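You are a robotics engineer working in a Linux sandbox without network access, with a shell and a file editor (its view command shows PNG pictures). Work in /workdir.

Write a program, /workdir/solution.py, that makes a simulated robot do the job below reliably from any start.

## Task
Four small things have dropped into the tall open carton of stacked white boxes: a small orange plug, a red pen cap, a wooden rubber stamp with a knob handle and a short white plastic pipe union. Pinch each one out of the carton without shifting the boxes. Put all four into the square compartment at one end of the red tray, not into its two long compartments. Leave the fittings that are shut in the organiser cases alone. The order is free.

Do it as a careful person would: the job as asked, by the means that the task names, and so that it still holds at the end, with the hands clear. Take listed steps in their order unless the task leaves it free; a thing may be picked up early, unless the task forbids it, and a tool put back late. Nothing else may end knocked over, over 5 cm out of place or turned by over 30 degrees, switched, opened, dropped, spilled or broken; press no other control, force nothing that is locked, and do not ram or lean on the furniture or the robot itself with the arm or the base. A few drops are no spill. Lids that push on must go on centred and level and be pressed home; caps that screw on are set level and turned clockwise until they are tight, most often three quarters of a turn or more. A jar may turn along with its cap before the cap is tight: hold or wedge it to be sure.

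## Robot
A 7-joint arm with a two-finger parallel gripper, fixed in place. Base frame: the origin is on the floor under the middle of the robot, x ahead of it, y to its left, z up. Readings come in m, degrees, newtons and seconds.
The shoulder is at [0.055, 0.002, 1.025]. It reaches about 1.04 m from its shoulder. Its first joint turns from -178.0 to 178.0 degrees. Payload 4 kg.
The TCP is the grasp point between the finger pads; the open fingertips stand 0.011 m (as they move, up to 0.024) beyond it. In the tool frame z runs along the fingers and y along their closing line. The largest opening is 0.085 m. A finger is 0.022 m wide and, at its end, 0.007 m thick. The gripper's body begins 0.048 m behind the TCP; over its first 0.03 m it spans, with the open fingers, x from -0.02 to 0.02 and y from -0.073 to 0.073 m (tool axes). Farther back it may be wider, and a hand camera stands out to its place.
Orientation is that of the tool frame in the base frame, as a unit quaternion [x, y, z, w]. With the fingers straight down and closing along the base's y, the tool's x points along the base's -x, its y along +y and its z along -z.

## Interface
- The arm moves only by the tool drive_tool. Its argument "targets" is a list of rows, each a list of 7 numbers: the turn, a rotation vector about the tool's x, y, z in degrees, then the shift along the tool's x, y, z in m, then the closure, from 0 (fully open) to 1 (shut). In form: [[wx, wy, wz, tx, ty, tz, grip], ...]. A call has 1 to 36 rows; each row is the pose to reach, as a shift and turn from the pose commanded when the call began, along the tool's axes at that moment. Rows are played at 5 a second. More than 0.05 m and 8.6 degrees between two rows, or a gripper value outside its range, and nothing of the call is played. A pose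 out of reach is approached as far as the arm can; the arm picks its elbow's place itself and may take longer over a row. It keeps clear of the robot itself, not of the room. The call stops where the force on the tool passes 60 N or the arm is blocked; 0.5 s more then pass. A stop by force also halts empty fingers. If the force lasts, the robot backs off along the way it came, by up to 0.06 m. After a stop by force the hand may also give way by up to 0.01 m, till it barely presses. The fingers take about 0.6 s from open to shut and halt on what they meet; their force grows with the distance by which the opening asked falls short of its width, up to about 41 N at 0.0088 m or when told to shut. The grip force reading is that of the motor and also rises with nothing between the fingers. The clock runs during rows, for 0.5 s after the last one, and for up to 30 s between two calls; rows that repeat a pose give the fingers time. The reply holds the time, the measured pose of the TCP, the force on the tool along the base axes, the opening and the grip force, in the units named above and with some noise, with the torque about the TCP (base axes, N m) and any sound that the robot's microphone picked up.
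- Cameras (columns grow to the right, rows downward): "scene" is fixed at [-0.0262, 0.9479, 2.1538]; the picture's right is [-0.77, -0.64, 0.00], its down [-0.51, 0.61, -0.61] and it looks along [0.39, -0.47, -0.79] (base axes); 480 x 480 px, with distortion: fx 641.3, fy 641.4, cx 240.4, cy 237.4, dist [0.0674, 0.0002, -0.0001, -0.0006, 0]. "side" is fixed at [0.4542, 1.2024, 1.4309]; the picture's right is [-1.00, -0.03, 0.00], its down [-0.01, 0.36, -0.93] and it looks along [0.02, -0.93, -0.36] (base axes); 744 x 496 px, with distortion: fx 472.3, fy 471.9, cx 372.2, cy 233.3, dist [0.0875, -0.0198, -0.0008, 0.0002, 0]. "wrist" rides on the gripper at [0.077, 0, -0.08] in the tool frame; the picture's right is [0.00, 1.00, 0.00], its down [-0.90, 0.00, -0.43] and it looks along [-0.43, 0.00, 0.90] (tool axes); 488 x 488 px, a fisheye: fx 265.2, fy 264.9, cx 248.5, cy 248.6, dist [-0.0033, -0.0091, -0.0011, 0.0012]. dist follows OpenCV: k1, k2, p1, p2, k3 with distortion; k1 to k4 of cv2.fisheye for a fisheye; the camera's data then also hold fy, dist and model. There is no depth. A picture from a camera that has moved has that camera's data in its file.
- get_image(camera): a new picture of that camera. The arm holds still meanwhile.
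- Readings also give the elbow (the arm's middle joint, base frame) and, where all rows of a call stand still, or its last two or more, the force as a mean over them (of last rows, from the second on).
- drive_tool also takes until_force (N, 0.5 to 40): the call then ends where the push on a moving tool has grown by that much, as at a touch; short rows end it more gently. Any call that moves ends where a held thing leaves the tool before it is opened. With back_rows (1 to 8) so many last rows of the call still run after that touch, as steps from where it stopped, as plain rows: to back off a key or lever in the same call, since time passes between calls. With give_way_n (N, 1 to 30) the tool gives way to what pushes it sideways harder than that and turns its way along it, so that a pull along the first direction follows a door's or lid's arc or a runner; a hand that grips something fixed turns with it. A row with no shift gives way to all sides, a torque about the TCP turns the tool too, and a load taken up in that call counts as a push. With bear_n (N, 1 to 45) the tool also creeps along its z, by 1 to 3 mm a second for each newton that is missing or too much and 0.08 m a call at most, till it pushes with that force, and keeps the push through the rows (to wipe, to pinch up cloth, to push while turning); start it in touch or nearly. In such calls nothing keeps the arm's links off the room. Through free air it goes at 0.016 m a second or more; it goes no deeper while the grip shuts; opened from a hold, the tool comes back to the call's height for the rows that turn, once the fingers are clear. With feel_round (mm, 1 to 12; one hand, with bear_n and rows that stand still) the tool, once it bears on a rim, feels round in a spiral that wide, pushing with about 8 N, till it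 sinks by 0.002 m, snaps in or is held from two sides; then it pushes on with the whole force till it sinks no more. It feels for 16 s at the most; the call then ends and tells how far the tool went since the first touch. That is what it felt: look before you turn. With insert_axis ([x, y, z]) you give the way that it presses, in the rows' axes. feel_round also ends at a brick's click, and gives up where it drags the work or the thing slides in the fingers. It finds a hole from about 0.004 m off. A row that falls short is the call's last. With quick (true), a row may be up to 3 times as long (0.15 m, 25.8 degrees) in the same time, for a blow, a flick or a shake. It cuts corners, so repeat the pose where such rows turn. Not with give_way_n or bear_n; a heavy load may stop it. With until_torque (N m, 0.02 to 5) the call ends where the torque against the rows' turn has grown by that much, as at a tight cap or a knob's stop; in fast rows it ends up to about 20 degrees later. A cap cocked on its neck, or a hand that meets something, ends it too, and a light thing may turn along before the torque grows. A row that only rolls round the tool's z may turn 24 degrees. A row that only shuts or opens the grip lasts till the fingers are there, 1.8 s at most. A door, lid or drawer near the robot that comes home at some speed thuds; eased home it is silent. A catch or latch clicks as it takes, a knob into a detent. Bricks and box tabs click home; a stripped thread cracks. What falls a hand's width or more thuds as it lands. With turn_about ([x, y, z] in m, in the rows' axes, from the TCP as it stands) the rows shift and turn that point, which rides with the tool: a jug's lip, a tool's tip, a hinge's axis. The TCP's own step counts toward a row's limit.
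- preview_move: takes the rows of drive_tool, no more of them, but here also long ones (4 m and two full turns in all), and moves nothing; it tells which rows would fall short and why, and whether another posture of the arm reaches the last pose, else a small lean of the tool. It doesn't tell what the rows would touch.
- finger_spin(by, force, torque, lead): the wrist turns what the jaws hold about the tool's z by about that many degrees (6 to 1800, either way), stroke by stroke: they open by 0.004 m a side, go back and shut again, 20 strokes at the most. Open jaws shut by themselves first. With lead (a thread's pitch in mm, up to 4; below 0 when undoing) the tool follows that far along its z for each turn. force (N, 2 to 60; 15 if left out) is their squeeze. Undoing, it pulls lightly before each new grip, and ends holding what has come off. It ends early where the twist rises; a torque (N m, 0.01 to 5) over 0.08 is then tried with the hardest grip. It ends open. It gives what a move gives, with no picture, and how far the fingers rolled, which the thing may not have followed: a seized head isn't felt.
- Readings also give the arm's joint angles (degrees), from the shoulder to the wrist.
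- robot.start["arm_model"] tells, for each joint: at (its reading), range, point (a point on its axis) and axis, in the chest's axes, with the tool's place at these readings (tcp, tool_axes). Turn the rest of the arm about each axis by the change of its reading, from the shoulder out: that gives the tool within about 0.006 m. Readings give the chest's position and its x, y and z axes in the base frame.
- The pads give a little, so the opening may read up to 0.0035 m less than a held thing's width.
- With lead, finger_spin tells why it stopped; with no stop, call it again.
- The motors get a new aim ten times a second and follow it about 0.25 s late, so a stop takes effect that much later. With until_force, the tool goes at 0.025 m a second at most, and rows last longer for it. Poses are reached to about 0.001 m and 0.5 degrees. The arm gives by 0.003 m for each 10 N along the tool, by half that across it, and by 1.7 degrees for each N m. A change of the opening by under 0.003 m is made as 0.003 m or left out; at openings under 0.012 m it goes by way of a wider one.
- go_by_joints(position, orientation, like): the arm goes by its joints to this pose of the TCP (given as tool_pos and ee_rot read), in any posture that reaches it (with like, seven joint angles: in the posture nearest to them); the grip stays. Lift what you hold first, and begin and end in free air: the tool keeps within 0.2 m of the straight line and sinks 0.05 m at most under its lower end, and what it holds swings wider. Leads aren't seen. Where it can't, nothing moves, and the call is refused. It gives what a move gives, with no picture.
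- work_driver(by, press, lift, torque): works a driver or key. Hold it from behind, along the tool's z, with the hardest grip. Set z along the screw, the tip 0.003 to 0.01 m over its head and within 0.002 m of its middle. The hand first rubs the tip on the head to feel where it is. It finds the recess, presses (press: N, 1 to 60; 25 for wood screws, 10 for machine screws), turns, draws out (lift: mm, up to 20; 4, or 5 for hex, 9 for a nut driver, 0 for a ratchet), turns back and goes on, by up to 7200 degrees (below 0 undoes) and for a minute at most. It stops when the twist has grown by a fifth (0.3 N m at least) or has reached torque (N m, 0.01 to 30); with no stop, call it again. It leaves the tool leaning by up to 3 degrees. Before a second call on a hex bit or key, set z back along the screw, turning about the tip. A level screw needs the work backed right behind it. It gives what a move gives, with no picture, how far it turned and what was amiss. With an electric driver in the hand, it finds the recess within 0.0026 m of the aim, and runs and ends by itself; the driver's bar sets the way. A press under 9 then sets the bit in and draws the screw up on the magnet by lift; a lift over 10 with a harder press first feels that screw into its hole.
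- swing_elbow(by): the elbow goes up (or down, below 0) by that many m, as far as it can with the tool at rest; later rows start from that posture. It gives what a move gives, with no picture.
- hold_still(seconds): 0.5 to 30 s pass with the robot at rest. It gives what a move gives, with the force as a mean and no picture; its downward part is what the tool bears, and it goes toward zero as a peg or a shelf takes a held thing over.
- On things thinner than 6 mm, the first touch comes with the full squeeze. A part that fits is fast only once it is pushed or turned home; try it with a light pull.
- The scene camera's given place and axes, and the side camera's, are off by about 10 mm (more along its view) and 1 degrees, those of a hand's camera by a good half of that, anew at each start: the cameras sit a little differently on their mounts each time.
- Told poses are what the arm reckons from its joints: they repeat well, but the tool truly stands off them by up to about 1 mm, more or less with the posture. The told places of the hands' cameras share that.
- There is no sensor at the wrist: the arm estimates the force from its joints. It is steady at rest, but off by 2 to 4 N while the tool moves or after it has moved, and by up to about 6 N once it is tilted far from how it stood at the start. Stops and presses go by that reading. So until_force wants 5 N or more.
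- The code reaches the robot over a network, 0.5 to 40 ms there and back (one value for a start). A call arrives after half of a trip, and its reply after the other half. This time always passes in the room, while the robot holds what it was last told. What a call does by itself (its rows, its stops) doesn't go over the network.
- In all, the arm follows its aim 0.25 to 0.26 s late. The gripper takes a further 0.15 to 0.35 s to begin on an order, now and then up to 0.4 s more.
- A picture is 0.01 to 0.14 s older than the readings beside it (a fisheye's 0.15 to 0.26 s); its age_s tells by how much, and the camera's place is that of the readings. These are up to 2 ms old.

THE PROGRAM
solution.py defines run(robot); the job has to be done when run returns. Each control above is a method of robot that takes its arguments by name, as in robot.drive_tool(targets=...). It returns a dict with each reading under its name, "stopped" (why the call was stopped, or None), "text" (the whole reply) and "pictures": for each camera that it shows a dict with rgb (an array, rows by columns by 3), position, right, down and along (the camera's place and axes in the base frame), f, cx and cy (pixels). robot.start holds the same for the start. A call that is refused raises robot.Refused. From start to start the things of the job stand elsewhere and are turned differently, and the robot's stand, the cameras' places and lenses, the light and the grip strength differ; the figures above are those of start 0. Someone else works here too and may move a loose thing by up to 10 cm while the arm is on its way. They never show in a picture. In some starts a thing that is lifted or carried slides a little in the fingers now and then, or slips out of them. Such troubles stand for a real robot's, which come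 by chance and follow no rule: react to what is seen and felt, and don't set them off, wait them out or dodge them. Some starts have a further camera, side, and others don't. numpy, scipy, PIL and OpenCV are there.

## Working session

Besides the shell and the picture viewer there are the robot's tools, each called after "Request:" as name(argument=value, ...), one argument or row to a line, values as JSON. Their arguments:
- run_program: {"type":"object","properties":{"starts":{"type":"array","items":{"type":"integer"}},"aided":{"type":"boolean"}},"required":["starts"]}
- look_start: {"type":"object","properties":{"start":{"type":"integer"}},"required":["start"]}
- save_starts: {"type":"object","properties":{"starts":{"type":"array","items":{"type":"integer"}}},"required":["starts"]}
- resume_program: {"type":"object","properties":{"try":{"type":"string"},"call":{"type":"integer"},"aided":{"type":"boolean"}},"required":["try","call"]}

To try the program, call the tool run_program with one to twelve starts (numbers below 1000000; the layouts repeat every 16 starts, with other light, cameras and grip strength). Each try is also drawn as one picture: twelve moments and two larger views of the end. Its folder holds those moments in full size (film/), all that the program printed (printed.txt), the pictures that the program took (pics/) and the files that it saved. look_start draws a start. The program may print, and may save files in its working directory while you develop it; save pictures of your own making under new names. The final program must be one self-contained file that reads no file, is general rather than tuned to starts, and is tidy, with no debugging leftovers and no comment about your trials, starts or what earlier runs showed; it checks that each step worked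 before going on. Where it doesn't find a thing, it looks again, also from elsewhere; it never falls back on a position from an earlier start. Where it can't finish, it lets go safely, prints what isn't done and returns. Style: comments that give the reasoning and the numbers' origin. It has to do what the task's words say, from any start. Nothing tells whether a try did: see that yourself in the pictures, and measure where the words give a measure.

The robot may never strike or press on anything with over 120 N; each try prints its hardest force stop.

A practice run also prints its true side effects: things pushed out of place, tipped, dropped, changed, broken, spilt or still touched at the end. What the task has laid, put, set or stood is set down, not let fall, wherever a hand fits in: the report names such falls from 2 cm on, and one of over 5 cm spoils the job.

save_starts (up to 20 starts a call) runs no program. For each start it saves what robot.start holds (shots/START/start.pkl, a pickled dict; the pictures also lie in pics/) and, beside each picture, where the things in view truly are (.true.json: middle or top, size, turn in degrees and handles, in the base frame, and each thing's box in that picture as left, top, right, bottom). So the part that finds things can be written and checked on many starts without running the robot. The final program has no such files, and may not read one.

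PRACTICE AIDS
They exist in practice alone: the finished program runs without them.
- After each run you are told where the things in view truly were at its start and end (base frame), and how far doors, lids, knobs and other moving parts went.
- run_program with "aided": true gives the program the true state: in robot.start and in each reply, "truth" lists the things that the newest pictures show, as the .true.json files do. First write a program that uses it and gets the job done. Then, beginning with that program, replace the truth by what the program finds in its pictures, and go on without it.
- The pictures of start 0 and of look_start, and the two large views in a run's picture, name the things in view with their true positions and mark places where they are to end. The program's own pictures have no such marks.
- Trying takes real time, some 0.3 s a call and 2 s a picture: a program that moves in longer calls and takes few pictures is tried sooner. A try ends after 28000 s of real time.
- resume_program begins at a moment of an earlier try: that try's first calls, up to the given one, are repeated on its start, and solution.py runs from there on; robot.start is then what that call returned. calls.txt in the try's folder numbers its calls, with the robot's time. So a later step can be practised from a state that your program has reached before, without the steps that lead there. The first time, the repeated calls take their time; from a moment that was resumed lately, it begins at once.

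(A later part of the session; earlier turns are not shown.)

```bash
cd /workdir && cat src/1_base.py src/2_arm.py src/3_world.py
```

```text
"""Pinch four small things out of the tall carton and set them down in the tray's square compartment.

The hand's camera surveys the bench and is calibrated from that survey. Models of the carton, its boxes, the tray
and the four things are fitted to the pictures. Each grasp, path and set-down is then chosen by the room it leaves
between a model of the hand and those models, and is checked by a new picture or by the fingers' readings.

Lengths are in m and angles in radians. The sizes of the things, the tray and the carton are those that calibrated
pictures of them give; where anything stands is always found anew.
"""
import itertools
from contextlib import suppress
from copy import copy
from dataclasses import dataclass, replace
from functools import cached_property, lru_cache

import cv2
import numpy as np
from scipy import fft, ndimage
from scipy.optimize import least_squares
from scipy.sparse import coo_matrix
from scipy.sparse.csgraph import connected_components
from scipy.spatial import ConvexHull, cKDTree
from scipy.spatial.transform import Rotation

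UP = np.array([0.0, 0.0, 1.0])
DEG = np.pi / 180


class Trouble(Exception):
    """A step didn't work; the caller looks again and tries anew, or gives up."""


class NoWay(Trouble):
    """The arm can't get to a pose."""


# ---------------------------------------------------------------------------------------------------- geometry

def unit(v):
    return v / (np.linalg.norm(v, axis=-1, keepdims=True) + 1e-12)


def turn(rotvec):
    rotvec = np.array(rotvec, float)
    return Rotation.from_rotvec(rotvec.reshape(-1, 3)).as_matrix().reshape(rotvec.shape[:-1] + (3, 3))


def yawed(angle):
    return turn(np.multiply.outer(angle, UP))


def bearing(angle):
    return np.stack([np.cos(angle), np.sin(angle)], -1)


def wrap(angle):
    return (angle + np.pi) % (2 * np.pi) - np.pi


def grid(*axes):
    return np.stack(np.meshgrid(*axes, indexing="ij"), -1).reshape(-1, len(axes))


@dataclass(frozen=True, eq=False)
class Frame:
    """A place p and axes R (columns), or a whole array of them."""
    p: np.ndarray
    R: np.ndarray

    def __matmul__(self, inner):
        return Frame(self.p + np.einsum("...ij,...j->...i", self.R, inner.p), self.R @ inner.R)

    def __getitem__(self, index):
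        return Frame(self.p[index], self.R[index])

    def __len__(self):
        return len(self.p)

    @property
    def inverse(self):
        back = np.swapaxes(self.R, -1, -2)
        return Frame(-np.einsum("...ij,...j->...i", back, self.p), back)

    def out(self, points):
        """Own coordinates (n, 3) to outer ones (..., n, 3)."""
        return np.asarray(points) @ np.swapaxes(self.R, -1, -2) + self.p[..., None, :]

    def into(self, points):
        return (np.asarray(points) - self.p) @ self.R


def stacked(frames):
    """One flat array of frames from single frames or arrays of them."""
    return Frame(np.vstack([f.p.reshape(-1, 3) for f in frames]), np.vstack([f.R.reshape(-1, 3, 3) for f in frames]))


def level_frame(p, yaw=0.0):
    return Frame(np.array(p, float), yawed(yaw))


def heading_of(frame):
    return np.arctan2(frame.R[1, 0], frame.R[0, 0])


def box_points(low, high, step):
    points = grid(*[np.linspace(a, b, max(2, round((b - a) / step) + 1)) for a, b in zip(low, high)])
    return points[(np.isclose(points, low) | np.isclose(points, high)).any(1)]


def tube_points(radius, z0, z1, step):
    angle, z = grid(np.linspace(0, 2 * np.pi, int(2 * np.pi * radius / step) + 1, endpoint=False),
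                    np.linspace(z0, z1, int(abs(z1 - z0) / step) + 2)).T
    return np.c_[radius * np.cos(angle), radius * np.sin(angle), z]


@dataclass(frozen=True, eq=False)
class Solid:
    """A box, or a cylinder along its z, by its middle and half sizes."""
    frame: Frame
    half: np.ndarray
    round: bool = False

    def distance(self, points):
        q = np.abs((points - self.frame.p.astype(points.dtype)) @ self.frame.R.astype(points.dtype))
        hx, hy, hz = self.half.astype(points.dtype)
        if self.round:
            gaps = [np.hypot(q[..., 0], q[..., 1]) - hx, q[..., 2] - hz]
        else:
            gaps = [q[..., 0] - hx, q[..., 1] - hy, q[..., 2] - hz]
        return np.sqrt(sum(np.maximum(g, 0) ** 2 for g in gaps)) + np.minimum(np.maximum.reduce(gaps), 0)

    def hides(self, eye, points):
        """Whether the solid lies between an eye and each point."""
        origin, ray = self.frame.into(eye), (points - eye) @ self.frame.R + 1e-12
        ends = (np.array([-self.half, self.half])[:, None] - origin) / ray
        enter, leave = ends.min(0).max(1), ends.max(0).min(1)
        if self.round:
            square = (ray[:, :2] ** 2).sum(1)
            nearest = -(ray[:, :2] @ origin[:2]) / square
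            chord = np.sqrt(np.maximum(nearest ** 2 - (origin[:2] @ origin[:2] - self.half[0] ** 2) / square, 0))
            enter, leave = np.maximum(enter, nearest - chord), np.minimum(leave, nearest + chord)
        return np.maximum(enter, 0) < np.minimum(leave, 1)

    def shrunk(self, by):
        return replace(self, half=np.maximum(self.half - by, 1e-4))

    def within(self, outer):
        return replace(self, frame=outer @ self.frame)


def block(low, high, round=False):
    low, high = np.array(low, float), np.array(high, float)
    return Solid(level_frame((low + high) / 2), (high - low) / 2, round)


def distance_to(solids, points, far):
    """Distance of each point (..., 3) to the nearest solid; nothing beyond far matters."""
    flat = points.reshape(-1, 3).astype(np.float32)
    nearest = np.full(len(flat), far, np.float32)
    x, y, z = flat.T.copy()
    for solid in solids:
        extent = np.abs(solid.frame.R) @ solid.half + far
        low, high = solid.frame.p - extent, solid.frame.p + extent
        near = np.flatnonzero((z < high[2]) & (x > low[0]) & (x < high[0]) & (y > low[1]) & (y < high[1]))
        if len(near):
            nearest[near] = np.minimum(nearest[near], solid.distance(flat[near]))
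    return nearest.reshape(points.shape[:-1])


def hidden(solids, eye, points):
    result = np.zeros(len(points), bool)
    for solid in solids:
        result |= solid.hides(eye, points)
    return result


def clearance(solids, frames, points, far):
    """Least distance to the solids of a body (its surface points) in each of the frames."""
    batch = max(1, 200000 // len(points))
    return np.concatenate([distance_to(solids, frames[i:i + batch].out(points), far).min(-1)
                           for i in range(0, len(frames), batch)] or [np.zeros(0)])


# ----------------------------------------------------------------------------------------------- hand and arm

# The gripper has the linkage of a Robotiq 2F-85. Its sizes are from the robot's description and that maker's drawing,
# those of the parts behind it from pictures of the hand.
FULL_OPENING = 0.085
CAMERA_ON_TOOL = np.array([0.077, 0.0, -0.08])


def finger_knee(opening):
    """(y, z) of the joint that carries a finger. It rides on a 57.5 mm link, so the tips advance as they shut."""
    out = 0.037 - (FULL_OPENING - opening) / 2
    return np.array([0.0132 + out, -0.0775 + np.sqrt(0.0575 ** 2 - out ** 2)])


def tip_depth(opening):
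    """How far the fingertips stand beyond the TCP: 11 mm open, 24 mm shut."""
    return finger_knee(opening)[1] + 0.0445


def hand_parts(opening):
    """Surface points of the fingers' and the palm's convex parts, closer together than a finger is thick."""
    hinge, motor, knee = np.array([0.0132, -0.0775]), np.array([0.0306, -0.0835]), finger_knee(opening)
    swing = np.arctan2(0.037, 0.044) - np.arctan2(*(knee - hinge))
    crank = motor + 0.0317 * bearing(swing - 0.119)
    heel, tip, face = knee + [0.018, -0.0065], tip_depth(opening), opening / 2
    finger = [box_points([-0.011, face, tip - 0.0375], [0.011, face + 0.0075, tip], 0.0055),
              box_points([-0.0075, face + 0.013, tip - 0.0375], [0.0075, face + 0.0135, tip - 0.005], 0.0065)]
    for a, b, half_width in ((hinge, knee, 0.0195), (knee, heel, 0.0135), (heel, crank, 0.0135), (crank, motor, 0.01)):
        along = unit(b - a)
        link = box_points([-half_width, -0.006, -0.004], [half_width, 0.006, np.linalg.norm(b - a) + 0.004], 0.0085)
        finger.append(np.c_[link[:, 0], a + link[:, 1:2] * [along[1], -along[0]] + link[:, 2:] * along])
    palm = box_points([-0.03, -0.02, -0.075], [0.03, 0.02, -0.064], 0.01)
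    return finger + [part * [1, -1, 1] for part in finger] + [palm]


@lru_cache(maxsize=None)
def hand_points(opening):
    """Surface points of the whole hand and wrist in the tool frame."""
    return np.vstack(hand_parts(opening) + [
        box_points([-0.032, -0.0425, -0.1], [0.032, 0.0425, -0.075], 0.014),    # housing
        box_points([-0.059, -0.018, -0.116], [-0.035, 0.018, -0.076], 0.008),   # black box opposite the camera
        box_points([0.036, -0.015, -0.11], [0.099, 0.015, -0.077], 0.008),      # camera on its bracket
        box_points([0.04, -0.047, -0.17], [0.076, 0.047, -0.142], 0.015),       # white module behind it
        tube_points(0.038, -0.1, -0.142, 0.014), tube_points(0.047, -0.142, -0.35, 0.02)])


def swung(lean):
    """The least turn that takes the fingers from straight down to a lean (a level vector, as long as the angle)."""
    return turn(np.stack([lean[..., 1], -lean[..., 0], np.zeros(lean.shape[:-1])], -1))


def hand_axes(lean, twist):
    """Tool axes for a lean; twist is the bearing of the camera's side of the hand."""
    return swung(np.asarray(lean, float)) @ yawed(twist) @ np.diag([1.0, -1.0, -1.0])


class Arm:
    """Moves the robot and knows what it can reach."""

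    def __init__(self, robot):
        self.robot, self.state, self.closure = robot, robot.start, 0.0
        self.trail = stacked([self.tool])   # the poses of the last move, from its beginning
        self.model, self.first_tool = robot.start["arm_model"], self.tool
        self.joints = joints = np.array(self.model["point"]) + robot.start["chest position"]
        self.shoulder = np.array([*joints[0, :2], joints[1, 2]])
        self.upper_arm, self.forearm, self.wrist_to_tcp = np.linalg.norm(
            [joints[3] - joints[1], joints[5] - joints[3], self.tool.p - joints[5]], axis=1)

    @property
    def tool(self):
        return Frame(np.array(self.state["tool_pos"], float), Rotation.from_quat(self.state["ee_rot"]).as_matrix())

    @property
    def opening(self):
        return self.state["gripper_width"]

    @property
    def halt(self):
        """What stopped the last move, if anything did."""
        return self.state.get("stopped") or ""

    def azimuth(self, p):
        return np.arctan2(p[..., 1] - self.shoulder[1], p[..., 0] - self.shoulder[0])

    def polar(self, azimuth, radius, z, lean, twist=0.0):
        """A tool pose on a bearing from the shoulder, leaning outward with the camera on top, and clear of the mast."""
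        tool = Frame(np.array([*(self.shoulder[:2] + radius * bearing(azimuth)), z]),
                     hand_axes(lean * bearing(azimuth), azimuth + twist))
        return replace(tool, p=tool.p + [max(0, 0.02 - self.off_mast(self.posture(tool)[2])), 0, 0])

    def off_mast(self, wrist):
        """The head on the robot's mast hangs over its left shoulder; a raised wrist has to stay 0.1 m ahead of that."""
        x, y, z = np.moveaxis(wrist - self.shoulder, -1, 0)
        return np.maximum.reduce([x - 0.1, -y, y - 0.35, 0.45 - z])

    def posture(self, tools):
        """Joint angles, elbow and wrist for these tool poses with the elbow straight up."""
        wrist = tools.p - self.wrist_to_tcp * tools.R[..., 2]
        line, azimuth = wrist - self.shoulder, self.azimuth(wrist)
        a, b, c = self.upper_arm, self.forearm, np.linalg.norm(line, axis=-1)
        rise = np.arcsin(line[..., 2] / c) + np.arccos(np.clip((a * a + c * c - b * b) / (2 * a * c), -1, 1))
        bend = np.arccos(np.clip((c * c - a * a - b * b) / (2 * a * b), -1, 1))
        elbow = self.shoulder + a * np.concatenate(
            [np.cos(rise)[..., None] * bearing(azimuth), np.sin(rise)[..., None]], -1)
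        fore, fingers = unit(wrist - elbow), tools.R[..., 2]
        elbow_axis, wrist_axis = yawed(azimuth)[..., 1], unit(np.cross(fore, fingers))

        def about(axis, first, second):
            return np.arctan2((np.cross(first, second) * axis).sum(-1), (first * second).sum(-1))

        angles = [azimuth, np.pi / 2 - rise, 0 * rise, bend, -about(fore, elbow_axis, wrist_axis),
                  about(wrist_axis, fore, fingers), -about(fingers, wrist_axis, -tools.R[..., 1])]
        return np.stack(angles, -1), elbow, wrist

    def reaches(self, tools, spare=0.0):
        """True where every joint keeps well off its stops, and the elbow and wrist off their stretched postures."""
        angles, _, wrist = self.posture(tools)
        bend, roll, pitch, twist = np.moveaxis(angles[..., 3:] / DEG, -1, 0)
        return ((bend > 16 + spare) & (bend < 138 - spare) & (np.abs(roll) < 100) & (pitch > 14)
                & (pitch < 112 - spare) & (np.abs(twist) < 150 - spare) & (self.off_mast(wrist) > 0))

    def lean_and_twist(self, tool):
        """The inverse of hand_axes, with the twist counted so that going there doesn't wind up the last joint."""
        fingers, azimuth = tool.R[:, 2], self.azimuth(tool.p)
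        lean = np.arccos(np.clip(-fingers[2], -1, 1)) * unit(fingers[:2])
        side = swung(lean).T @ tool.R[:, 0]
        return lean, azimuth + wrap(np.arctan2(side[1], side[0]) - azimuth)

    def leaned(self, p, lean, twist):
        """Tool poses at points (n, 3), each leaning outward by as little more as the arm needs; and which work."""
        more = np.arange(0, 50, 0.5)[:, None] * DEG * bearing(self.azimuth(p))[:, None]
        axes = hand_axes(np.reshape(lean, (-1, 1, 2)) + more, np.reshape(twist, (-1, 1)))
        good = self.reaches(Frame(p[:, None], axes))
        return Frame(p, axes[np.arange(len(p)), good.argmax(1)]), good.any(1)

    def within_reach(self, p, lean, twist):
        tools, good = self.leaned(p, lean, twist)
        return tools if good.all() else None

    def follow(self, tools, settle=3, **guard):
        """Play tool poses as rows; False if the arm is stopped or falls short.

        Three repeats let it come to rest before a picture, which is 0.25 s old.
        """
        order, self.trail = list(range(len(tools))) + [len(tools) - 1] * settle, stacked([self.tool, tools])
        for first in range(0, len(order), 36):
            poses = tools[order[first:first + 36]]
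            rows = self.tool.inverse @ poses
            turns = Rotation.from_matrix(rows.R).as_rotvec(degrees=True)
            self.state = self.robot.drive_tool(
                targets=np.c_[turns, rows.p, np.full(len(rows), self.closure)].tolist(), **guard)
            if not self.is_at(poses[-1]):
                return False
        return True

    def is_at(self, goal):
        """Poses are reached to 1 mm and 0.5 degrees, and a touch adds up to 3 mm."""
        miss = self.tool.inverse @ goal
        return not self.halt and np.linalg.norm(miss.p) < 0.004 and Rotation.from_matrix(miss.R).magnitude() < 2.5 * DEG

    def travel(self, poses, **how):
        """Follow closely spaced poses, leaving out as many as rows of 30 mm and 7.5 degrees allow."""
        kept, last = [], self.tool
        for index in range(len(poses) - 1):
            step = last.inverse @ poses[index + 1]
            if np.linalg.norm(step.p) > 0.03 or Rotation.from_matrix(step.R).magnitude() > 7.5 * DEG:
                kept.append(index)
                last = poses[index]
        return self.follow(poses[kept + [len(poses) - 1]], **how)

    def retreat(self):
        """Go back along the last move, from wherever it was stopped."""
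        offsets = self.tool.inverse @ self.trail
        reached = (np.linalg.norm(offsets.p, axis=1) + 0.2 * Rotation.from_matrix(offsets.R).magnitude()).argmin()
        return all(self.glide(pose, settle=0) for pose in self.trail[max(reached - 1, 0)::-1])

    def glide(self, goal, step=0.03, **how):
        """Go straight to a pose, by step and at most 6 degrees a row."""
        now = self.tool
        change = Rotation.from_matrix(now.R.T @ goal.R).as_rotvec()
        rows = int(max(np.linalg.norm(goal.p - now.p) / step, np.linalg.norm(change) / (6 * DEG))) + 1
        share = np.arange(1, rows + 1)[:, None] / rows
        return self.follow(Frame(now.p + share * (goal.p - now.p), now.R @ turn(share * change)), **how)

    def set_fingers(self, opening):
        """Five still rows cover the gripper's delay (0.75 s at worst) and its travel."""
        self.closure = float(np.clip(1 - opening / FULL_OPENING, 0, 1))
        self.state = self.robot.drive_tool(targets=[[0, 0, 0, 0, 0, 0, self.closure]] * 5)

    def rest(self, seconds):
        self.state = self.robot.hold_still(seconds=seconds)

    def way_by_joints(self, goal):
        """The tool's poses if all joints turn evenly till it is at a goal with the elbow up."""
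        angles = np.linspace(self.state["joint angles"], self.posture(goal)[0] / DEG, 24) - self.model["at"]
        moved = level_frame([0, 0, 0])
        for angle, point, axis in zip(angles.T * DEG, self.joints, self.model["axis"]):
            axes = turn(np.outer(angle, axis))
            moved = moved @ Frame(point - axes @ point, axes)
        return moved @ self.first_tool

    def go_by_joints(self, goal):
        """Go to a pose in free air and come to rest there with the elbow up."""
        self.trail = self.way_by_joints(goal)
        self.state = self.robot.go_by_joints(
            position=goal.p.tolist(), orientation=Rotation.from_matrix(goal.R).as_quat().tolist(),
            like=(self.posture(goal)[0] / DEG).tolist())
        if not self.is_at(goal):
            return False
        self.rest(0.5)
        return True

    def may_drift(self, goal):
        """Rows let the first joint run off toward its stop when the upper arm stands near upright, or has begun to."""
        now, then = self.posture(stacked([self.tool, goal]))[0] / DEG
        return min(now[1], then[1]) < 12 or abs(self.state["joint angles"][0] - now[0]) > 45

    def raise_elbow(self):
        """The elbow drifts sideways as the arm works, but reach and clearance are reckoned with it up."""
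        sag = self.posture(self.tool)[1][2] - self.state["elbow"][2]
        if sag > 0.012:
            self.state = self.robot.swing_elbow(by=float(sag))


# ------------------------------------------------------------------------------------------------- the things

@dataclass(frozen=True)
class Hold:
    """A way to take a thing between the pads."""
    z: float                # of the middle of the pinch, in the thing's frame
    width: float
    cost: float = 0.0       # of a hold that is less sure
    along: int = None       # the thing's axis along which the pads shut, or None for any line across its z
    x: float = 0.0


@dataclass(frozen=True, eq=False)
class Kind:
    """A thing turned about its z, with its foot at z = 0."""
    name: str
    profile: tuple          # (radius, z) from the foot up
    bore: float             # radius of the hole in its top, or 0
    base: tuple             # half length, half width and height of a block under it, or ()
    slack: float            # by how much the pads may turn it; the longer it is, the more room that takes
    holds: tuple

    @property
    def height(self):
        return self.profile[-1][1]

    def middle(self, frame):
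        return frame.p + frame.R[:, 2] * self.height / 2

    def shift(self, first, second):
        """How far its ends, or a corner of its base, lie apart in two frames. A half turn changes nothing."""
        ends = np.array([[0, 0, 0], [0, 0, self.height], self.base or (0, 0, 0)])
        same = [ends, ends * [-1, -1, 1]] + [[0, 0, self.height] - ends] * (self is UNION)
        return min(np.linalg.norm(first.out(ends) - second.out(other), axis=1).max() for other in same)

    @cached_property
    def solids(self):
        parts = [block([-max(r0, r1)] * 2 + [z0], [max(r0, r1)] * 2 + [z1], round=True)
                 for (r0, z0), (r1, z1) in zip(self.profile, self.profile[1:]) if z1 > z0]
        if self.base:
            parts.append(block([-self.base[0], -self.base[1], 0], self.base))
        return parts

    @cached_property
    def points(self):
        radii, heights = np.array(self.profile).T
        levels = [(np.interp(z, heights, radii), z) for z in np.arange(heights[0] + 0.004, heights[-1], 0.008)]
        foot = [(r, heights[0]) for r in np.arange(0.002, radii[0] - 0.003, 0.007)]
        parts = [tube_points(r, z, z, 0.006)[::2] for r, z in foot + levels + list(self.profile)]
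        if self.base:
            parts.append(box_points([-self.base[0], -self.base[1], 0], self.base, 0.0075))
        return np.vstack(parts)

    @cached_property
    def rests(self):
        """The frames in which it can rest with its middle over the origin of a level floor, upright first."""
        def on_its_side(low_radius, roll):
            # It rolls on its widest part near the foot and on the part near the top that touches next.
            z0 = self.base[2] if self.base else max(z for r, z in self.profile if r == low_radius)
            dip = min(np.arctan2(low_radius - r, z - z0) for r, z in self.profile if z > z0)
            lies_flat = z0 > self.height / 2
            return turn([0, np.pi / 2 + (0 if lies_flat else dip), 0]) @ yawed(roll)

        if self.base:
            axes = [np.eye(3), on_its_side(self.base[1], np.pi / 2), on_its_side(self.base[0], 0)]
        else:
            axes = [np.eye(3), on_its_side(max(r for r, z in self.profile), 0)]
            if self.profile[0][0] != self.profile[-1][0]:
                axes.append(turn([0, np.pi, 0]))
        return [Frame(np.array([*(-R[:2, 2] * self.height / 2), -(self.points @ R[2]).min()]), R) for R in axes]


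def resting(kind, frame):
    """The nearest frame in which a thing that is let go lies flat, on the floor that it touches now."""
    ups = [rest.R[2] * [sx, sy, 1] for rest in kind.rests for sx, sy in ((1, 1), (-1, -1))]
    if not kind.base:
        ups = [np.append(np.hypot(*up[:2]) * unit(frame.R[2, :2]), up[2]) for up in ups]
    axes = Rotation.align_vectors([UP], [frame.R @ max(ups, key=lambda up: up @ frame.R[2])])[0].as_matrix() @ frame.R
    low = frame.out(kind.points)[:, 2].min() - (kind.points @ axes[2]).min()
    return Frame(np.append((kind.middle(frame) - axes[:, 2] * kind.height / 2)[:2], low), axes)


# The first hold of each is the one for a thing that stands free; the others serve when it lies or is hemmed in.
PLUG = Kind("orange plug", ((0.0155, 0), (0.0155, 0.002), (0.0114, 0.002), (0.0106, 0.02)), 0.0086, (), 46 * DEG,
            (Hold(0.0165, 0.023), Hold(0.002, 0.031, 0.3), Hold(0.01, 0.02, 0.1, along=2)))
CAP = Kind("red pen cap", ((0.0086, 0), (0.0086, 0.0395), (0.0068, 0.042)), 0, (), 46 * DEG,
           (Hold(0.032, 0.018), Hold(0.021, 0.018, 0.1), Hold(0.01, 0.018, 0.2), Hold(0.021, 0.042, 0.5, along=2)))
STAMP = Kind("rubber stamp", ((0.008, 0.0205), (0.008, 0.046), (0.014, 0.0585), (0.014, 0.069), (0.0115, 0.074),
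                              (0.0062, 0.078)), 0, (0.0305, 0.0145, 0.0205), 25 * DEG,
             (Hold(0.064, 0.028), Hold(0.01, 0.061, 0.3, along=0), Hold(0.039, 0.078, 0.5, along=2),
              *[Hold(0.01, 0.029, 0.3, along=1, x=x) for x in (-0.02, 0.02)],
              *[Hold(0.01, 0.0205, 0.5, along=2, x=x) for x in (-0.028, 0.028)]))
UNION = Kind("pipe union", ((0.0191, 0), (0.0191, 0.0295), (0.0222, 0.0295), (0.0222, 0.0505), (0.0191, 0.0505),
                            (0.0191, 0.08)), 0.0143, (), 25 * DEG,
             (*[Hold(0.04 + side * z, 0.038, cost) for side in (1, -1) for z, cost in ((0.029, 0), (0.036, 0.35))],
              Hold(0.04, 0.0444, 0.2), Hold(0.04, 0.08, 0.5, along=2)))
# Low things go first: for them the hand must dip deepest into the compartment, so it has to be emptiest.
KINDS = (PLUG, CAP, STAMP, UNION)

# The tray's frame lies in the middle of its rim, with x toward the square compartment.
TRAY_HALF = (0.1815, 0.0705)
TRAY_HEIGHT, TRAY_FLOOR, DIVIDER_TOP, DIVIDER_X, DIVIDER_END = 0.0875, -0.0835, -0.0165, 0.062, 0.03
SQUARE_LOW, SQUARE_HIGH = np.array([0.066, -0.066]), np.array([0.177, 0.066])

# The carton's frame lies in the middle of its rim, with y along it. Its flaps hang down outside.
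CARTON_HALF, CARTON_HEIGHT, FLAP_LENGTH = (0.136, 0.216), 0.308, 0.145


def walls(half, depth, thickness):
    """The four walls under a rectangular rim."""
    (x, y), t = half, thickness / 2
    return ([block([s * x - t, -y - t, -depth], [s * x + t, y + t, 0]) for s in (-1, 1)]
            + [block([-x - t, s * y - t, -depth], [x + t, s * y + t, 0]) for s in (-1, 1)])


TRAY_WALLS = walls(TRAY_HALF, TRAY_HEIGHT, 0.008) + [
    block([DIVIDER_X - 0.003, -TRAY_HALF[1], TRAY_FLOOR], [DIVIDER_X + 0.003, DIVIDER_END + 0.002, DIVIDER_TOP]),
    block([-TRAY_HALF[0], -0.003, TRAY_FLOOR], [DIVIDER_X, 0.003, DIVIDER_TOP])]


def flap_hinge(side):
    """Frame on the middle of one of the carton's four sides: x points out, y along the hinge. Also half its length."""
    axes = yawed(side * np.pi / 2)
    return Frame(axes[:, 0] * CARTON_HALF[side % 2], axes), CARTON_HALF[1 - side % 2]


def flap(side, angle):
    """A flap that stands off the wall by angle, filled in down to the wall so that no finger goes behind it."""
    hinge, half = flap_hinge(side)
    return [block([-0.004, -half, -FLAP_LENGTH], [0.005, half, 0]).within(hinge @ Frame(np.zeros(3), turn([0, -a, 0])))
            for a in (angle, angle / 2)]


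class World:
    """What is known of the bench."""

    def __init__(self):
        self.tray = None        # Frame
        self.carton = None      # Frame
        self.flaps = []         # angle of each flap off its wall
        self.fill = None        # height of the packed boxes' top layer in the carton
        self.boxes = []         # Solids: the boxes stacked on that layer
        self.clutter = []       # Solids: whatever else stands on and behind the bench
        self.things = {}        # Kind: Frame

    @property
    def bench(self):
        return self.tray.p[2] - TRAY_HEIGHT

    @property
    def square(self):
        """The middle of the square compartment, half way down."""
        return self.tray.out([[*(SQUARE_LOW + SQUARE_HIGH) / 2, TRAY_FLOOR / 2]])[0]

    def with_thing(self, kind, frame):
        """The world as it would be with one thing elsewhere."""
        other = copy(self)
        other.things = {**self.things, kind: frame}
        return other

    def beyond(self, points):
        """How far points lie outside the ground that the carton and the tray span, and the bearing of that way out."""
        corners = grid([-1, 1], [-1, 1], [0])
        sides = ConvexHull(np.vstack([self.carton.out(corners * [*CARTON_HALF, 0]),
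                                      self.tray.out(corners * [*TRAY_HALF, 0])])[:, :2]).equations
        distances = points[..., :2] @ sides[:, :2].T + sides[:, 2]
        return distances.max(-1), np.arctan2(sides[:, 1], sides[:, 0])[distances.argmax(-1)]

    def floors(self):
        """The level surfaces on which things stand."""
        x, y = CARTON_HALF
        return [block([-2, -2, 0], [2, 2, self.bench]),
                block([-x, -y, -CARTON_HEIGHT], [x, y, self.fill - self.carton.p[2]]).within(self.carton),
                block([-TRAY_HALF[0], -TRAY_HALF[1], -TRAY_HEIGHT], [*TRAY_HALF, TRAY_FLOOR]).within(self.tray)]

    def fixtures(self):
        carton = walls(CARTON_HALF, CARTON_HEIGHT, 0.008) + [s for i, a in enumerate(self.flaps) for s in flap(i, a)]
        return ([s.within(self.carton) for s in carton] + [s.within(self.tray) for s in TRAY_WALLS]
                + self.boxes + self.clutter)

    def thing_solids(self, but=None):
        return [solid.within(frame) for kind, frame in self.things.items() if kind is not but for solid in kind.solids]

    def obstacles(self, but=None):
        """Everything that stands up from the floors, save one thing."""
        return self.fixtures() + self.thing_solids(but)

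    def spots(self, middle, reach):
        """Points 4 mm apart on the open parts of the floors and the boxes' tops, within reach of a middle."""
        places = grid(*[np.arange(-reach, reach, 0.004)] * 2)
        places = middle[:2] + places[np.linalg.norm(places, axis=1) < reach]
        spots = []
        for floor in self.floors() + self.boxes:
            points = np.c_[places, np.full(len(places), floor.frame.p[2] + floor.half[2])]
            spots.append(points[floor.distance(points) < 1e-4])
        spots = np.vstack(spots)
        return spots[distance_to(self.floors() + self.fixtures(), spots + 0.008 * UP, 0.01) > 0.004]

    def in_square(self, kind):
        """Whether a thing lies down in the square compartment; 4 mm allow for the error of the fits."""
        if kind not in self.things:
            return False
        points = self.tray.into(self.things[kind].out(kind.points))
        return bool((points[:, :2] > SQUARE_LOW - 0.004).all() and (points[:, :2] < SQUARE_HIGH + 0.006).all()
                    and points[:, 2].min() < TRAY_FLOOR + 0.04)
```

```bash
cd /workdir && cat src/7_job.py
```

```text
# ------------------------------------------------------------------------------------------------------ the job

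# The first views, taken before anything is known: bearing off the tray's, radius, height over the shoulder, lean, roll.
# They stay close to the robot and a hand's width over anything that the arm could reach into from above.
SWEEP = ((0, 0.36, 0.355, 42, 0), (20, 0.35, 0.38, 52, 0), (40, 0.35, 0.355, 44, 30), (12, 0.42, 0.36, 42, 45),
         (-12, 0.42, 0.36, 42, -45), (-40, 0.35, 0.355, 44, -30), (-20, 0.35, 0.38, 52, 0))
SQUEEZE = 0.009         # asking for this much less than a thing's width gives the full grip
LOW = 0.14              # over the bench; what is higher than that shows well in the survey
ROUNDS = 6              # tries for each thing


class Slipped(Trouble):
    """The thing has left the fingers."""


class Missing(Trouble):
    """A search of the whole bench didn't turn up the thing. That counts as three tries."""


class Bumped(Exception):
    """The arm has met something where the models have free air, so they can't be trusted any further."""


class Job:
    def __init__(self, robot):
        self.robot, self.arm, self.world = robot, Arm(robot), World()
        self.planner = Planner(self.arm, self.world)
        self.mount = level_frame([0, 0, 0])
        self.load = None        # what the fingers hold
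        self.grasp = None       # how and where they took it
        self.last_seen = {}     # Kind: where to begin looking for it once it is missing
        self.doubts = {}        # Kind: its fit, where it was found but not clearly

    # ---------------------------------------------------------------------------------------------- moving

    @property
    def body(self):
        hand = hand_points(round(self.arm.opening, 3))
        return hand if self.load is None else np.vstack([hand, self.load.body])

    def obstacles(self, but=None):
        """What may hide a thing: the world's obstacles, the floors (less their error) and what is in the fingers."""
        held = [solid.within(self.arm.tool @ self.load.held) for solid in self.load.kind.solids] if self.load else []
        return self.world.obstacles(but) + [floor.shrunk(0.004) for floor in self.world.floors()] + held

    def check_load(self):
        """Empty fingers shut on to the opening asked, 9 mm under the thing's width."""
        if self.load and self.arm.opening < self.load.width - 0.6 * SQUEEZE:
            load, self.load = self.load, None
            self.last_seen[load.kind] = load.kind.middle(self.arm.tool @ load.held)
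            raise Slipped(f"the {load.kind.name} slipped")

    def travel(self, poses, **how):
        """Follow poses; False if something stopped the arm."""
        if poses is None:
            raise NoWay("out of the arm's reach")
        return self.arrived(self.arm.travel(poses, **how))

    def arrived(self, whole_way):
        if self.load and "left the tool" in self.arm.halt:
            self.arm.rest(1.0)
        self.check_load()
        return whole_way

    def back_off(self, step):
        self.travel(self.planner.way_out(self.arm.tool, step))

    def crossed(self, whole_way):
        """Check a move through free air, where nothing should touch the arm."""
        halt = self.arm.halt
        if "force" in halt:
            self.arm.retreat()
            raise Bumped(f"the arm was {halt}")
        return self.arrived(whole_way)

    def cross(self, leg, settle):
        """Follow a leg of a route. Low beside the tray less is known, so there the hand feels its way."""
        points = self.world.tray.into(leg.out(self.body[::5]))
        if (np.abs(points[points[..., 2] < LOW - TRAY_HEIGHT, :2]) < TRAY_HALF).all():
            return self.crossed(self.arm.travel(leg, settle=settle))
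        # The force reading is off by up to 6 N as the hand tilts.
        whole_way = self.travel(leg, settle=settle, until_force=10)
        if "force" in self.arm.halt:
            self.arrived(self.arm.retreat())
            raise NoWay("the hand touched something on its way")
        return whole_way

    def swing(self, goal, solids):
        """Go by the joints if that way is clear, and so near the straight line that the arm will keep to it."""
        start, way = self.arm.tool, self.arm.way_by_joints(goal)
        aside = np.linalg.norm(way.p - np.linspace(start.p, goal.p, len(way)), axis=1).max()
        if (aside < 0.15 and way.p[:, 2].min() > min(start.p[2], goal.p[2]) - 0.04
                and self.planner.room_along(way, self.body, solids, 0.03) > 0.024):
            with suppress(self.robot.Refused):
                return self.crossed(self.arm.go_by_joints(goal))
        return False

    def go(self, goal):
        """Go to a pose in free air by a clear route."""
        arm, solids = self.arm, self.world.obstacles() + self.world.floors()
        for _ in range(4):
            if clearance(solids, stacked([arm.tool]), self.body, 0.01)[0] > 0.001:
                break
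            self.travel(self.planner.lift(arm.tool, self.body, 0.02 * UP))
        for _ in range(3):
            if arm.may_drift(goal) and self.swing(goal, solids):
                return
            legs = self.planner.route(arm.tool, goal, self.body, solids)
            if all(self.cross(leg, settle=3 * (leg is legs[-1])) for leg in legs):
                arm.raise_elbow()
                self.check_load()
                return
            # A row has fallen short, as the elbow has drifted. That is set right here, or else a little higher up.
            higher = arm.within_reach(arm.tool.p + np.outer([0, 0.04, 0.08], UP), *arm.lean_and_twist(arm.tool))
            if not any(self.swing(pose, solids) for pose in higher or ()):
                arm.raise_elbow()
        raise NoWay("the arm falls short of its pose")

    def go_off(self, tool, step):
        """Go to a step away from a pose."""
        way = self.planner.way_out(tool, step)
        if way is None:
            raise NoWay("out of the arm's reach")
        self.go(way[-1])

    # --------------------------------------------------------------------------------------------- looking

    def look(self):
        picture = self.robot.get_image(camera="wrist")["pictures"]["wrist"]
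        return View(picture, self.arm.tool, self.arm.opening, self.mount)

    def tour(self, target, count, height, spread):
        """Pictures of a target from several sides; from higher up if there is no room at that height."""
        views, body = [], self.body if self.load else hand_points(FULL_OPENING)
        for higher in (0, 0.07, 0.14):
            for tool in self.planner.vantages(target, count - len(views), height + higher, spread, body):
                with suppress(NoWay):
                    self.go(tool)
                    self.open_hand()
                    views.append(self.look())
            if len(views) >= count:
                break
        return views

    def recalibrate(self, views):
        self.mount, points = calibrate(views)
        for view in views:
            view.remount(self.mount)
        return points

    def tray_bearing(self):
        """From the scene camera, for a bench about as high as the shoulder. It only has to be good to 15 degrees."""
        picture = self.robot.get_image(camera="scene")["pictures"]["scene"]
        (column, row), area = largest_red_patch(picture["rgb"])
        ray = np.array([column - picture["cx"], row - picture["cy"], picture["f"]]) @ [
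            picture["right"], picture["down"], picture["along"]]
        if area < 500 or ray[2] >= 0:
            return 0.0
        drop = self.arm.shoulder[2] - 0.1 - picture["position"][2]
        return self.arm.azimuth(picture["position"] + ray * drop / ray[2])

    def survey(self):
        """Find what stands on the bench, turning further to each side if the first views don't show it."""
        ahead = self.tray_bearing()
        for aside in (0, -30, 30, -70, 70):
            try:
                return self.inspect(self.sweep(ahead + aside * DEG))
            except (Trouble, self.robot.Refused) as trouble:
                print(f"{trouble}; looking from elsewhere")
        raise Trouble("the tray and the carton weren't both found")

    def sweep(self, ahead):
        """Find the tray and the carton roughly, from high up."""
        arm, world, level, views = self.arm, self.world, self.arm.shoulder[2], []
        # Straight up first, then in toward the robot and leaning, as the arm can't hold the hand high and upright.
        self.crossed(arm.glide(replace(arm.tool, p=np.maximum(arm.tool.p, [-1, -1, level + 0.215])), settle=0))
        twist = np.clip(arm.state["joint angles"][6], -90, 90) * DEG
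        self.crossed(arm.glide(arm.polar(arm.azimuth(arm.tool.p), 0.34, level + 0.325, 35 * DEG, twist), settle=0))
        for off, radius, z, lean, roll in SWEEP:
            # So close to the robot the arm may refuse a pose, which is then tried a little further out.
            for further in (0, 0.04, 0.08):
                pose = arm.polar(ahead + off * DEG, radius + further, level + z, lean * DEG, roll * DEG)
                with suppress(self.robot.Refused):
                    self.crossed(arm.go_by_joints(pose))
                    views.append(self.look())
                    break
        self.recalibrate(views)
        world.tray = find_tray(views, level + np.arange(-0.25, 0.1, 0.005))
        world.carton = find_carton(views, world.tray, arm.shoulder)
        return views

    def inspect(self, sweep, again=False):
        """Measure the carton, what is in it and the tray from close by, before the hand goes anywhere low."""
        world = self.world
        # Till they are measured, the flaps count as well out and the boxes as 9 cm higher than the rim.
        world.flaps, world.fill, world.things, self.doubts = [45 * DEG] * 4, world.carton.p[2], {}, {}
        world.boxes = [block([*np.negative(CARTON_HALF), 0], [*CARTON_HALF, 0.09]).within(world.carton)]
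        height = world.carton.p[2] + 0.16
        carton_views = self.tour(world.carton.p, 12, height, 0.28)
        if len(carton_views) < 6:
            raise Trouble("the hand can't get over the carton")
        tray_views = self.tour(world.square, 5, height - 0.05, 0.22)
        views = sweep + carton_views + tray_views
        points = self.recalibrate(views)
        world.tray = find_tray(sweep + tray_views, world.tray.p[2] + np.arange(-0.04, 0.04, 0.004))
        rough, carton = world.carton, find_carton(carton_views, world.tray, self.arm.shoulder)
        world.carton = refine(CARTON_OUTLINE, carton, carton_views, [], UPRIGHT, (2, 1.4, 1))
        if np.linalg.norm(world.carton.p - rough.p) > 0.05 and not again:
            # The sweep showed too little of the rim, so the tour has gone round the wrong place.
            return self.inspect(sweep, again=True)
        world.flaps = find_flaps(views, world.carton)
        edges = carton_edges(carton_views + sweep, world.carton)
        world.fill, world.boxes = world.carton.p[2] + find_fill(edges), []
        # The things' own edges mustn't count as boxes, so they are found first; the rest may stand on the boxes.
        self.find(KINDS, carton_views, world.carton.p, 0.26)
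        world.boxes = find_boxes(edges, carton_views + sweep, world)
        self.find([kind for kind in KINDS if kind not in world.things], carton_views, world.carton.p, 0.26)
        if not world.things:
            raise Trouble("none of the things is in this carton")
        world.clutter = find_clutter(points, world, self.arm.shoulder)

    def find(self, kinds, views, middle, reach):
        """Large things are sought first, since a part of one can pass for a small one, as the knob for the plug."""
        world = self.world
        for kind in reversed(kinds) if views else ():
            frame, fit = find_thing(kind, world.spots(middle, reach), views, self.obstacles(but=kind), world.tray)
            if fit > self.doubts.get(kind, SURE):
                world.things[kind], self.doubts[kind] = frame, fit
                if fit > CLEAR:
                    del self.doubts[kind]

    def unsure(self, kind):
        return kind in self.doubts or not (kind in self.world.things or self.load and self.load.kind is kind)

    def review(self, views, middle, target=None):
        """Check the things near a middle that the views should show; the target is measured anew in any case."""
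        world = self.world
        for kind, before in list(world.things.items()):
            solids, place = self.obstacles(but=kind), kind.middle(before)
            if not views or np.linalg.norm((place - middle)[:2]) > 0.2 or not well_in_view(kind, before, views, solids):
                continue
            frame, fit = settle(kind, before, views, solids)
            if fit < SURE:
                # Either it shows badly, or it has been moved, which is by 10 cm at most.
                other, other_fit = find_thing(kind, world.spots(place, 0.12), views, solids, world.tray)
                if other_fit > max(SURE, fit + 0.12):
                    frame = other
                elif fit < 0.2:
                    self.lose(kind)
                    continue
            # One view is good to 3 mm, which is no better than what is known of a thing that hasn't moved.
            if kind is target or len(views) > 2 or kind.shift(before, frame) > 0.005:
                world.things[kind] = frame

    def lose(self, kind):
        self.last_seen[kind] = kind.middle(self.world.things.pop(kind))
        self.doubts.pop(kind, None)

    def look_round(self, middle, reach):
        """Look at a place from four sides, check what is known there, and find what is missing."""
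        world = self.world
        in_carton = (np.abs(world.carton.into(middle)[:2]) < CARTON_HALF).all()
        rim, height = (world.carton.p[2], 0.14) if in_carton else (world.tray.p[2], 0.18)
        views = self.tour(np.append(middle[:2], rim - 0.02), 4, rim + height, 0.16)
        self.review(views, middle)
        self.find([kind for kind in KINDS if self.unsure(kind)], views, middle, reach)

    def hunt(self, kind):
        """Look for a missing thing: where it was last, then in the tray, in the carton and on the bench round them.

        A doubtful find is taken only if no other place has a better one.
        """
        world = self.world
        places = [(world.tray.out([[x, 0, 0]])[0], 0.2) for x in (0.1, -0.1)]
        places += [(world.carton.out([[0, y, 0]])[0], 0.2) for y in (-0.1, 0.1)]
        places += [(world.tray.out([[x, y, 0]])[0], 0.25) for x in (0.15, -0.15) for y in (0.2, -0.2)]
        if kind in self.last_seen:
            places.append((self.last_seen[kind], 0.2))
            places.sort(key=lambda place: np.linalg.norm((place[0] - self.last_seen[kind])[:2]) + (place[1] > 0.2))
        for middle, reach in places:
            self.look_round(middle, reach)
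            if not self.unsure(kind):
                return
        if kind not in world.things:
            raise Missing(f"the {kind.name} wasn't found")

    def review_tray(self, view):
        """The tray is loose too. What stands in it moves with it."""
        world, solids = self.world, self.obstacles()
        solids = [solid for solid in solids if solid.frame.p[2] + solid.half[2] > world.tray.p[2] + 0.002]
        tray, fit = best_fit(TRAY_OUTLINE, [world.tray], [view], solids, ON_FLOOR)
        if fit < TRAY_SURE:
            views = [view] + self.tour(world.tray.p, 3, world.tray.p[2] + 0.25, 0.16)
            tray = find_tray(views, world.tray.p[2:])
        corners = np.c_[grid(*zip(SQUARE_LOW, SQUARE_HIGH)), np.zeros(4)]
        if np.linalg.norm(tray.out(corners) - world.tray.out(corners), axis=1).max() > 0.005:
            for kind, frame in world.things.items():
                if (np.abs(world.tray.into(kind.middle(frame))[:2]) < TRAY_HALF).all():
                    world.things[kind] = tray @ world.tray.inverse @ frame
            world.tray = tray

    # ------------------------------------------------------------------------------------------- handling

    def close_in(self, kind, later):
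        """Bring the open fingers round a thing, looking over it and again down there, for it may be moved meanwhile."""
        arm, planner, things = self.arm, self.planner, self.world.things

        def all_stays(within):
            before = dict(things)
            self.review([self.look()], before[kind].p, kind)
            return all(other in things and other.shift(was, things[other]) < within for other, was in before.items())

        for _ in range(5):
            if kind not in things:
                raise Trouble(f"the {kind.name} has gone from its place")
            hook = kind is PLUG and planner.hook()
            grasp, reserved = (hook, None) if hook else planner.pick(kind, later)
            offset = grasp.tool.p - kind.middle(things[kind])
            if arm.opening > grasp.opening:
                arm.set_fingers(grasp.opening)
            self.go_off(grasp.tool, grasp.away)
            if abs(arm.opening - grasp.opening) > 0.002:
                arm.set_fingers(grasp.opening)
            if not all_stays(0.004):
                continue
            goal = Frame(kind.middle(things[kind]) + offset, grasp.tool.R)
            if hook:
                self.draw_out(replace(hook, tool=goal))
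                continue
            # A touch in the last 3 mm is the fingertips' on the floor.
            self.travel(planner.leg(arm.tool, goal, 0.008), until_force=8)
            if np.linalg.norm(arm.tool.p - goal.p) > 0.003:
                self.back_off(grasp.tool.p + grasp.away - arm.tool.p)
                self.lose(kind)
                raise Trouble(f"the hand was stopped on its way down to the {kind.name}")
            if all_stays(0.005):
                return grasp, reserved
            self.back_off(grasp.away)
        raise Trouble(f"the {kind.name} doesn't stay put")

    def draw_out(self, hook):
        """Seat the fingertips' corner in the plug's bore and draw it along. The next look shows how far it came."""
        if self.lower(hook.tool, hook.away):
            # Going 1.5 mm past the touch presses with some 4 N, which keeps the corner from riding out of its seat.
            pressed = Frame(self.arm.tool.p - 0.0015 * UP, self.arm.tool.R)
            self.arm.glide(pressed, settle=0)
            self.travel(self.planner.way_out(pressed, hook.pull), until_force=12)
            self.world.things[PLUG] = hook.plug
        self.back_off(hook.away)

    def pinch(self, kind, grasp):
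        """Shut the fingers, tell from their opening how they hold the thing, and lift it out."""
        arm, load = self.arm, grasp.load
        as_seen = arm.tool.inverse @ self.world.things[kind]
        self.lose(kind)
        arm.set_fingers(load.width - SQUEEZE)
        # The pads give by up to 3.5 mm, and the cap's clip adds 3 mm.
        if not load.width - 0.5 * SQUEEZE < arm.opening < grasp.span + 0.005:
            arm.set_fingers(grasp.opening)
            self.back_off(grasp.away)
            raise Trouble(f"the fingers didn't shut on the {kind.name}")
        if arm.opening > load.width + 0.005:
            load = replace(load, held=as_seen)
        self.load, self.grasp = load, replace(grasp, tool=arm.tool)
        if not self.travel(self.planner.lift(arm.tool, self.body, grasp.away), settle=0):
            raise Trouble(f"the {kind.name} caught on something")

    def lower(self, place, away=UP):
        """Lower the hand or its load till it touches, at last by 1 mm a row; False if stopped well short of that."""
        arm, near = self.arm, Frame(place.p + 0.012 * unit(away), place.R)
        self.travel(self.planner.leg(arm.tool, near, 0.008), until_force=10, settle=0)
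        if arm.tool.p[2] > near.p[2] + 0.003:
            return False
        # The force reading wanders by nearly as much as a touch adds, so an early stop has to come twice to count.
        for _ in range(2):
            self.arrived(arm.glide(Frame(place.p - 0.01 * UP, place.R), step=0.001, until_force=5, settle=0))
            if arm.tool.p[2] < place.p[2] + 0.004:
                break
        return True

    def release(self, away):
        load, opening = self.load, max(self.load.release, self.arm.opening + 0.008)
        self.load, self.world.things[load.kind] = None, resting(load.kind, self.arm.tool @ load.held)
        self.arm.set_fingers(opening)
        self.back_off(away)

    def deliver(self, reserved):
        """Carry the load over the compartment, see that all is still as it was, and set it down."""
        world, kind, over_rim = self.world, self.load.kind, (TRAY_HEIGHT + 0.02) * UP
        place, blocked = self.planner.set_down(self.load, reserved).tool, np.zeros((0, 3))
        for _ in range(3):
            self.go_off(place, over_rim + 0.03 * UP)
            view, known = self.look(), len(world.things)
            self.review_tray(view)
            self.review([view], world.square)
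            if len(world.things) < known:
                self.look_round(world.square, 0.2)
            place = self.planner.set_down(self.load, reserved).tool
            self.go_off(place, over_rim)
            if self.lower(place):
                self.release(over_rim)
                self.review([self.look()], world.square)
                return
            # What is in the way may be too deep in the shade to be found, so another place is tried in any case.
            reserved = blocked = np.vstack([blocked, place.out(self.load.body)])
            self.back_off(place.p + over_rim - self.arm.tool.p)
            self.look_round(world.square, 0.2)
        raise Trouble(f"the {kind.name} doesn't go down into the compartment")

    def put_back(self):
        """The place that a load came from is known to bear it and to have room for the hand."""
        self.go_off(self.grasp.tool, self.grasp.away)
        self.lower(self.grasp.tool, self.grasp.away)
        self.release(self.grasp.away)

    def transfer(self, kind, later, again):
        if again and kind in self.world.things:
            self.look_round(kind.middle(self.world.things[kind]), 0.2)
        if kind not in self.world.things:
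            self.hunt(kind)
        if not self.world.in_square(kind):
            grasp, reserved = self.close_in(kind, later)
            self.pinch(kind, grasp)
            self.deliver(reserved)

    def recover(self):
        """After a trouble: an empty hand, clear of the tray, and time for what has fallen to come to rest."""
        with suppress(Slipped):
            if self.load:
                self.put_back()
        self.arm.rest(1.5)
        inside = (np.abs(self.world.tray.into(self.arm.tool.p)[:2]) < TRAY_HALF).all()
        if inside and self.arm.tool.p[2] < self.world.tray.p[2] + 0.03:
            self.back_off((self.world.tray.p[2] + 0.05 - self.arm.tool.p[2]) * UP)

    def let_go(self):
        """On giving up: a load goes back where it came from, or failing that gently onto what is under it."""
        with suppress(Trouble, Bumped, self.robot.Refused):
            if self.load:
                self.put_back()
        with suppress(Trouble, self.robot.Refused):
            if self.load:
                height = self.arm.tool.p[2] - self.world.bench
                if not self.travel(self.planner.way_out(self.arm.tool, -height * UP), until_force=6):
                    self.release(0.1 * UP)

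    def open_hand(self):
        """Open fingers hide least of a picture."""
        near = clearance(self.world.obstacles(), stacked([self.arm.tool]), hand_points(FULL_OPENING), 0.02)[0] < 0.01
        if self.load is None and self.arm.opening < FULL_OPENING - 0.005 and not near:
            self.arm.set_fingers(FULL_OPENING)

    def undone(self):
        return [kind for kind in KINDS if not self.world.in_square(kind)]

    def work(self):
        """Each thing gets its turns. The job is done only when a last look says so."""
        self.survey()
        things, tries, checked = self.world.things, dict.fromkeys(KINDS, 0), False
        while True:
            # A missing thing comes first, as it may lie in the way of the others; a stubborn one comes last.
            waiting = sorted((kind for kind in self.undone() if tries[kind] < ROUNDS),
                             key=lambda kind: (tries[kind] // 3, kind in things))
            if not waiting and checked:
                return
            checked = not waiting
            try:
                if waiting:
                    kind, *later = waiting
                    tries[kind] += 1
                    self.transfer(kind, later, tries[kind] > 1)
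                else:
                    self.review(self.tour(self.world.square, 3, self.world.tray.p[2] + 0.16, 0.1), self.world.square)
            except (Trouble, self.robot.Refused) as trouble:
                print(f"{trouble}; looking again")
                self.recover()
                if isinstance(trouble, Missing):
                    tries[kind] += 2


def run(robot):
    job = Job(robot)
    try:
        job.work()
    except Exception as trouble:    # whatever it is, the hand mustn't be left holding a thing
        print(f"Giving up: {trouble}")
        job.let_go()
    left = job.undone()
    print("Not seen in the square compartment: " + ", ".join(kind.name for kind in left) if left
          else "All four things are in the square compartment.")
```

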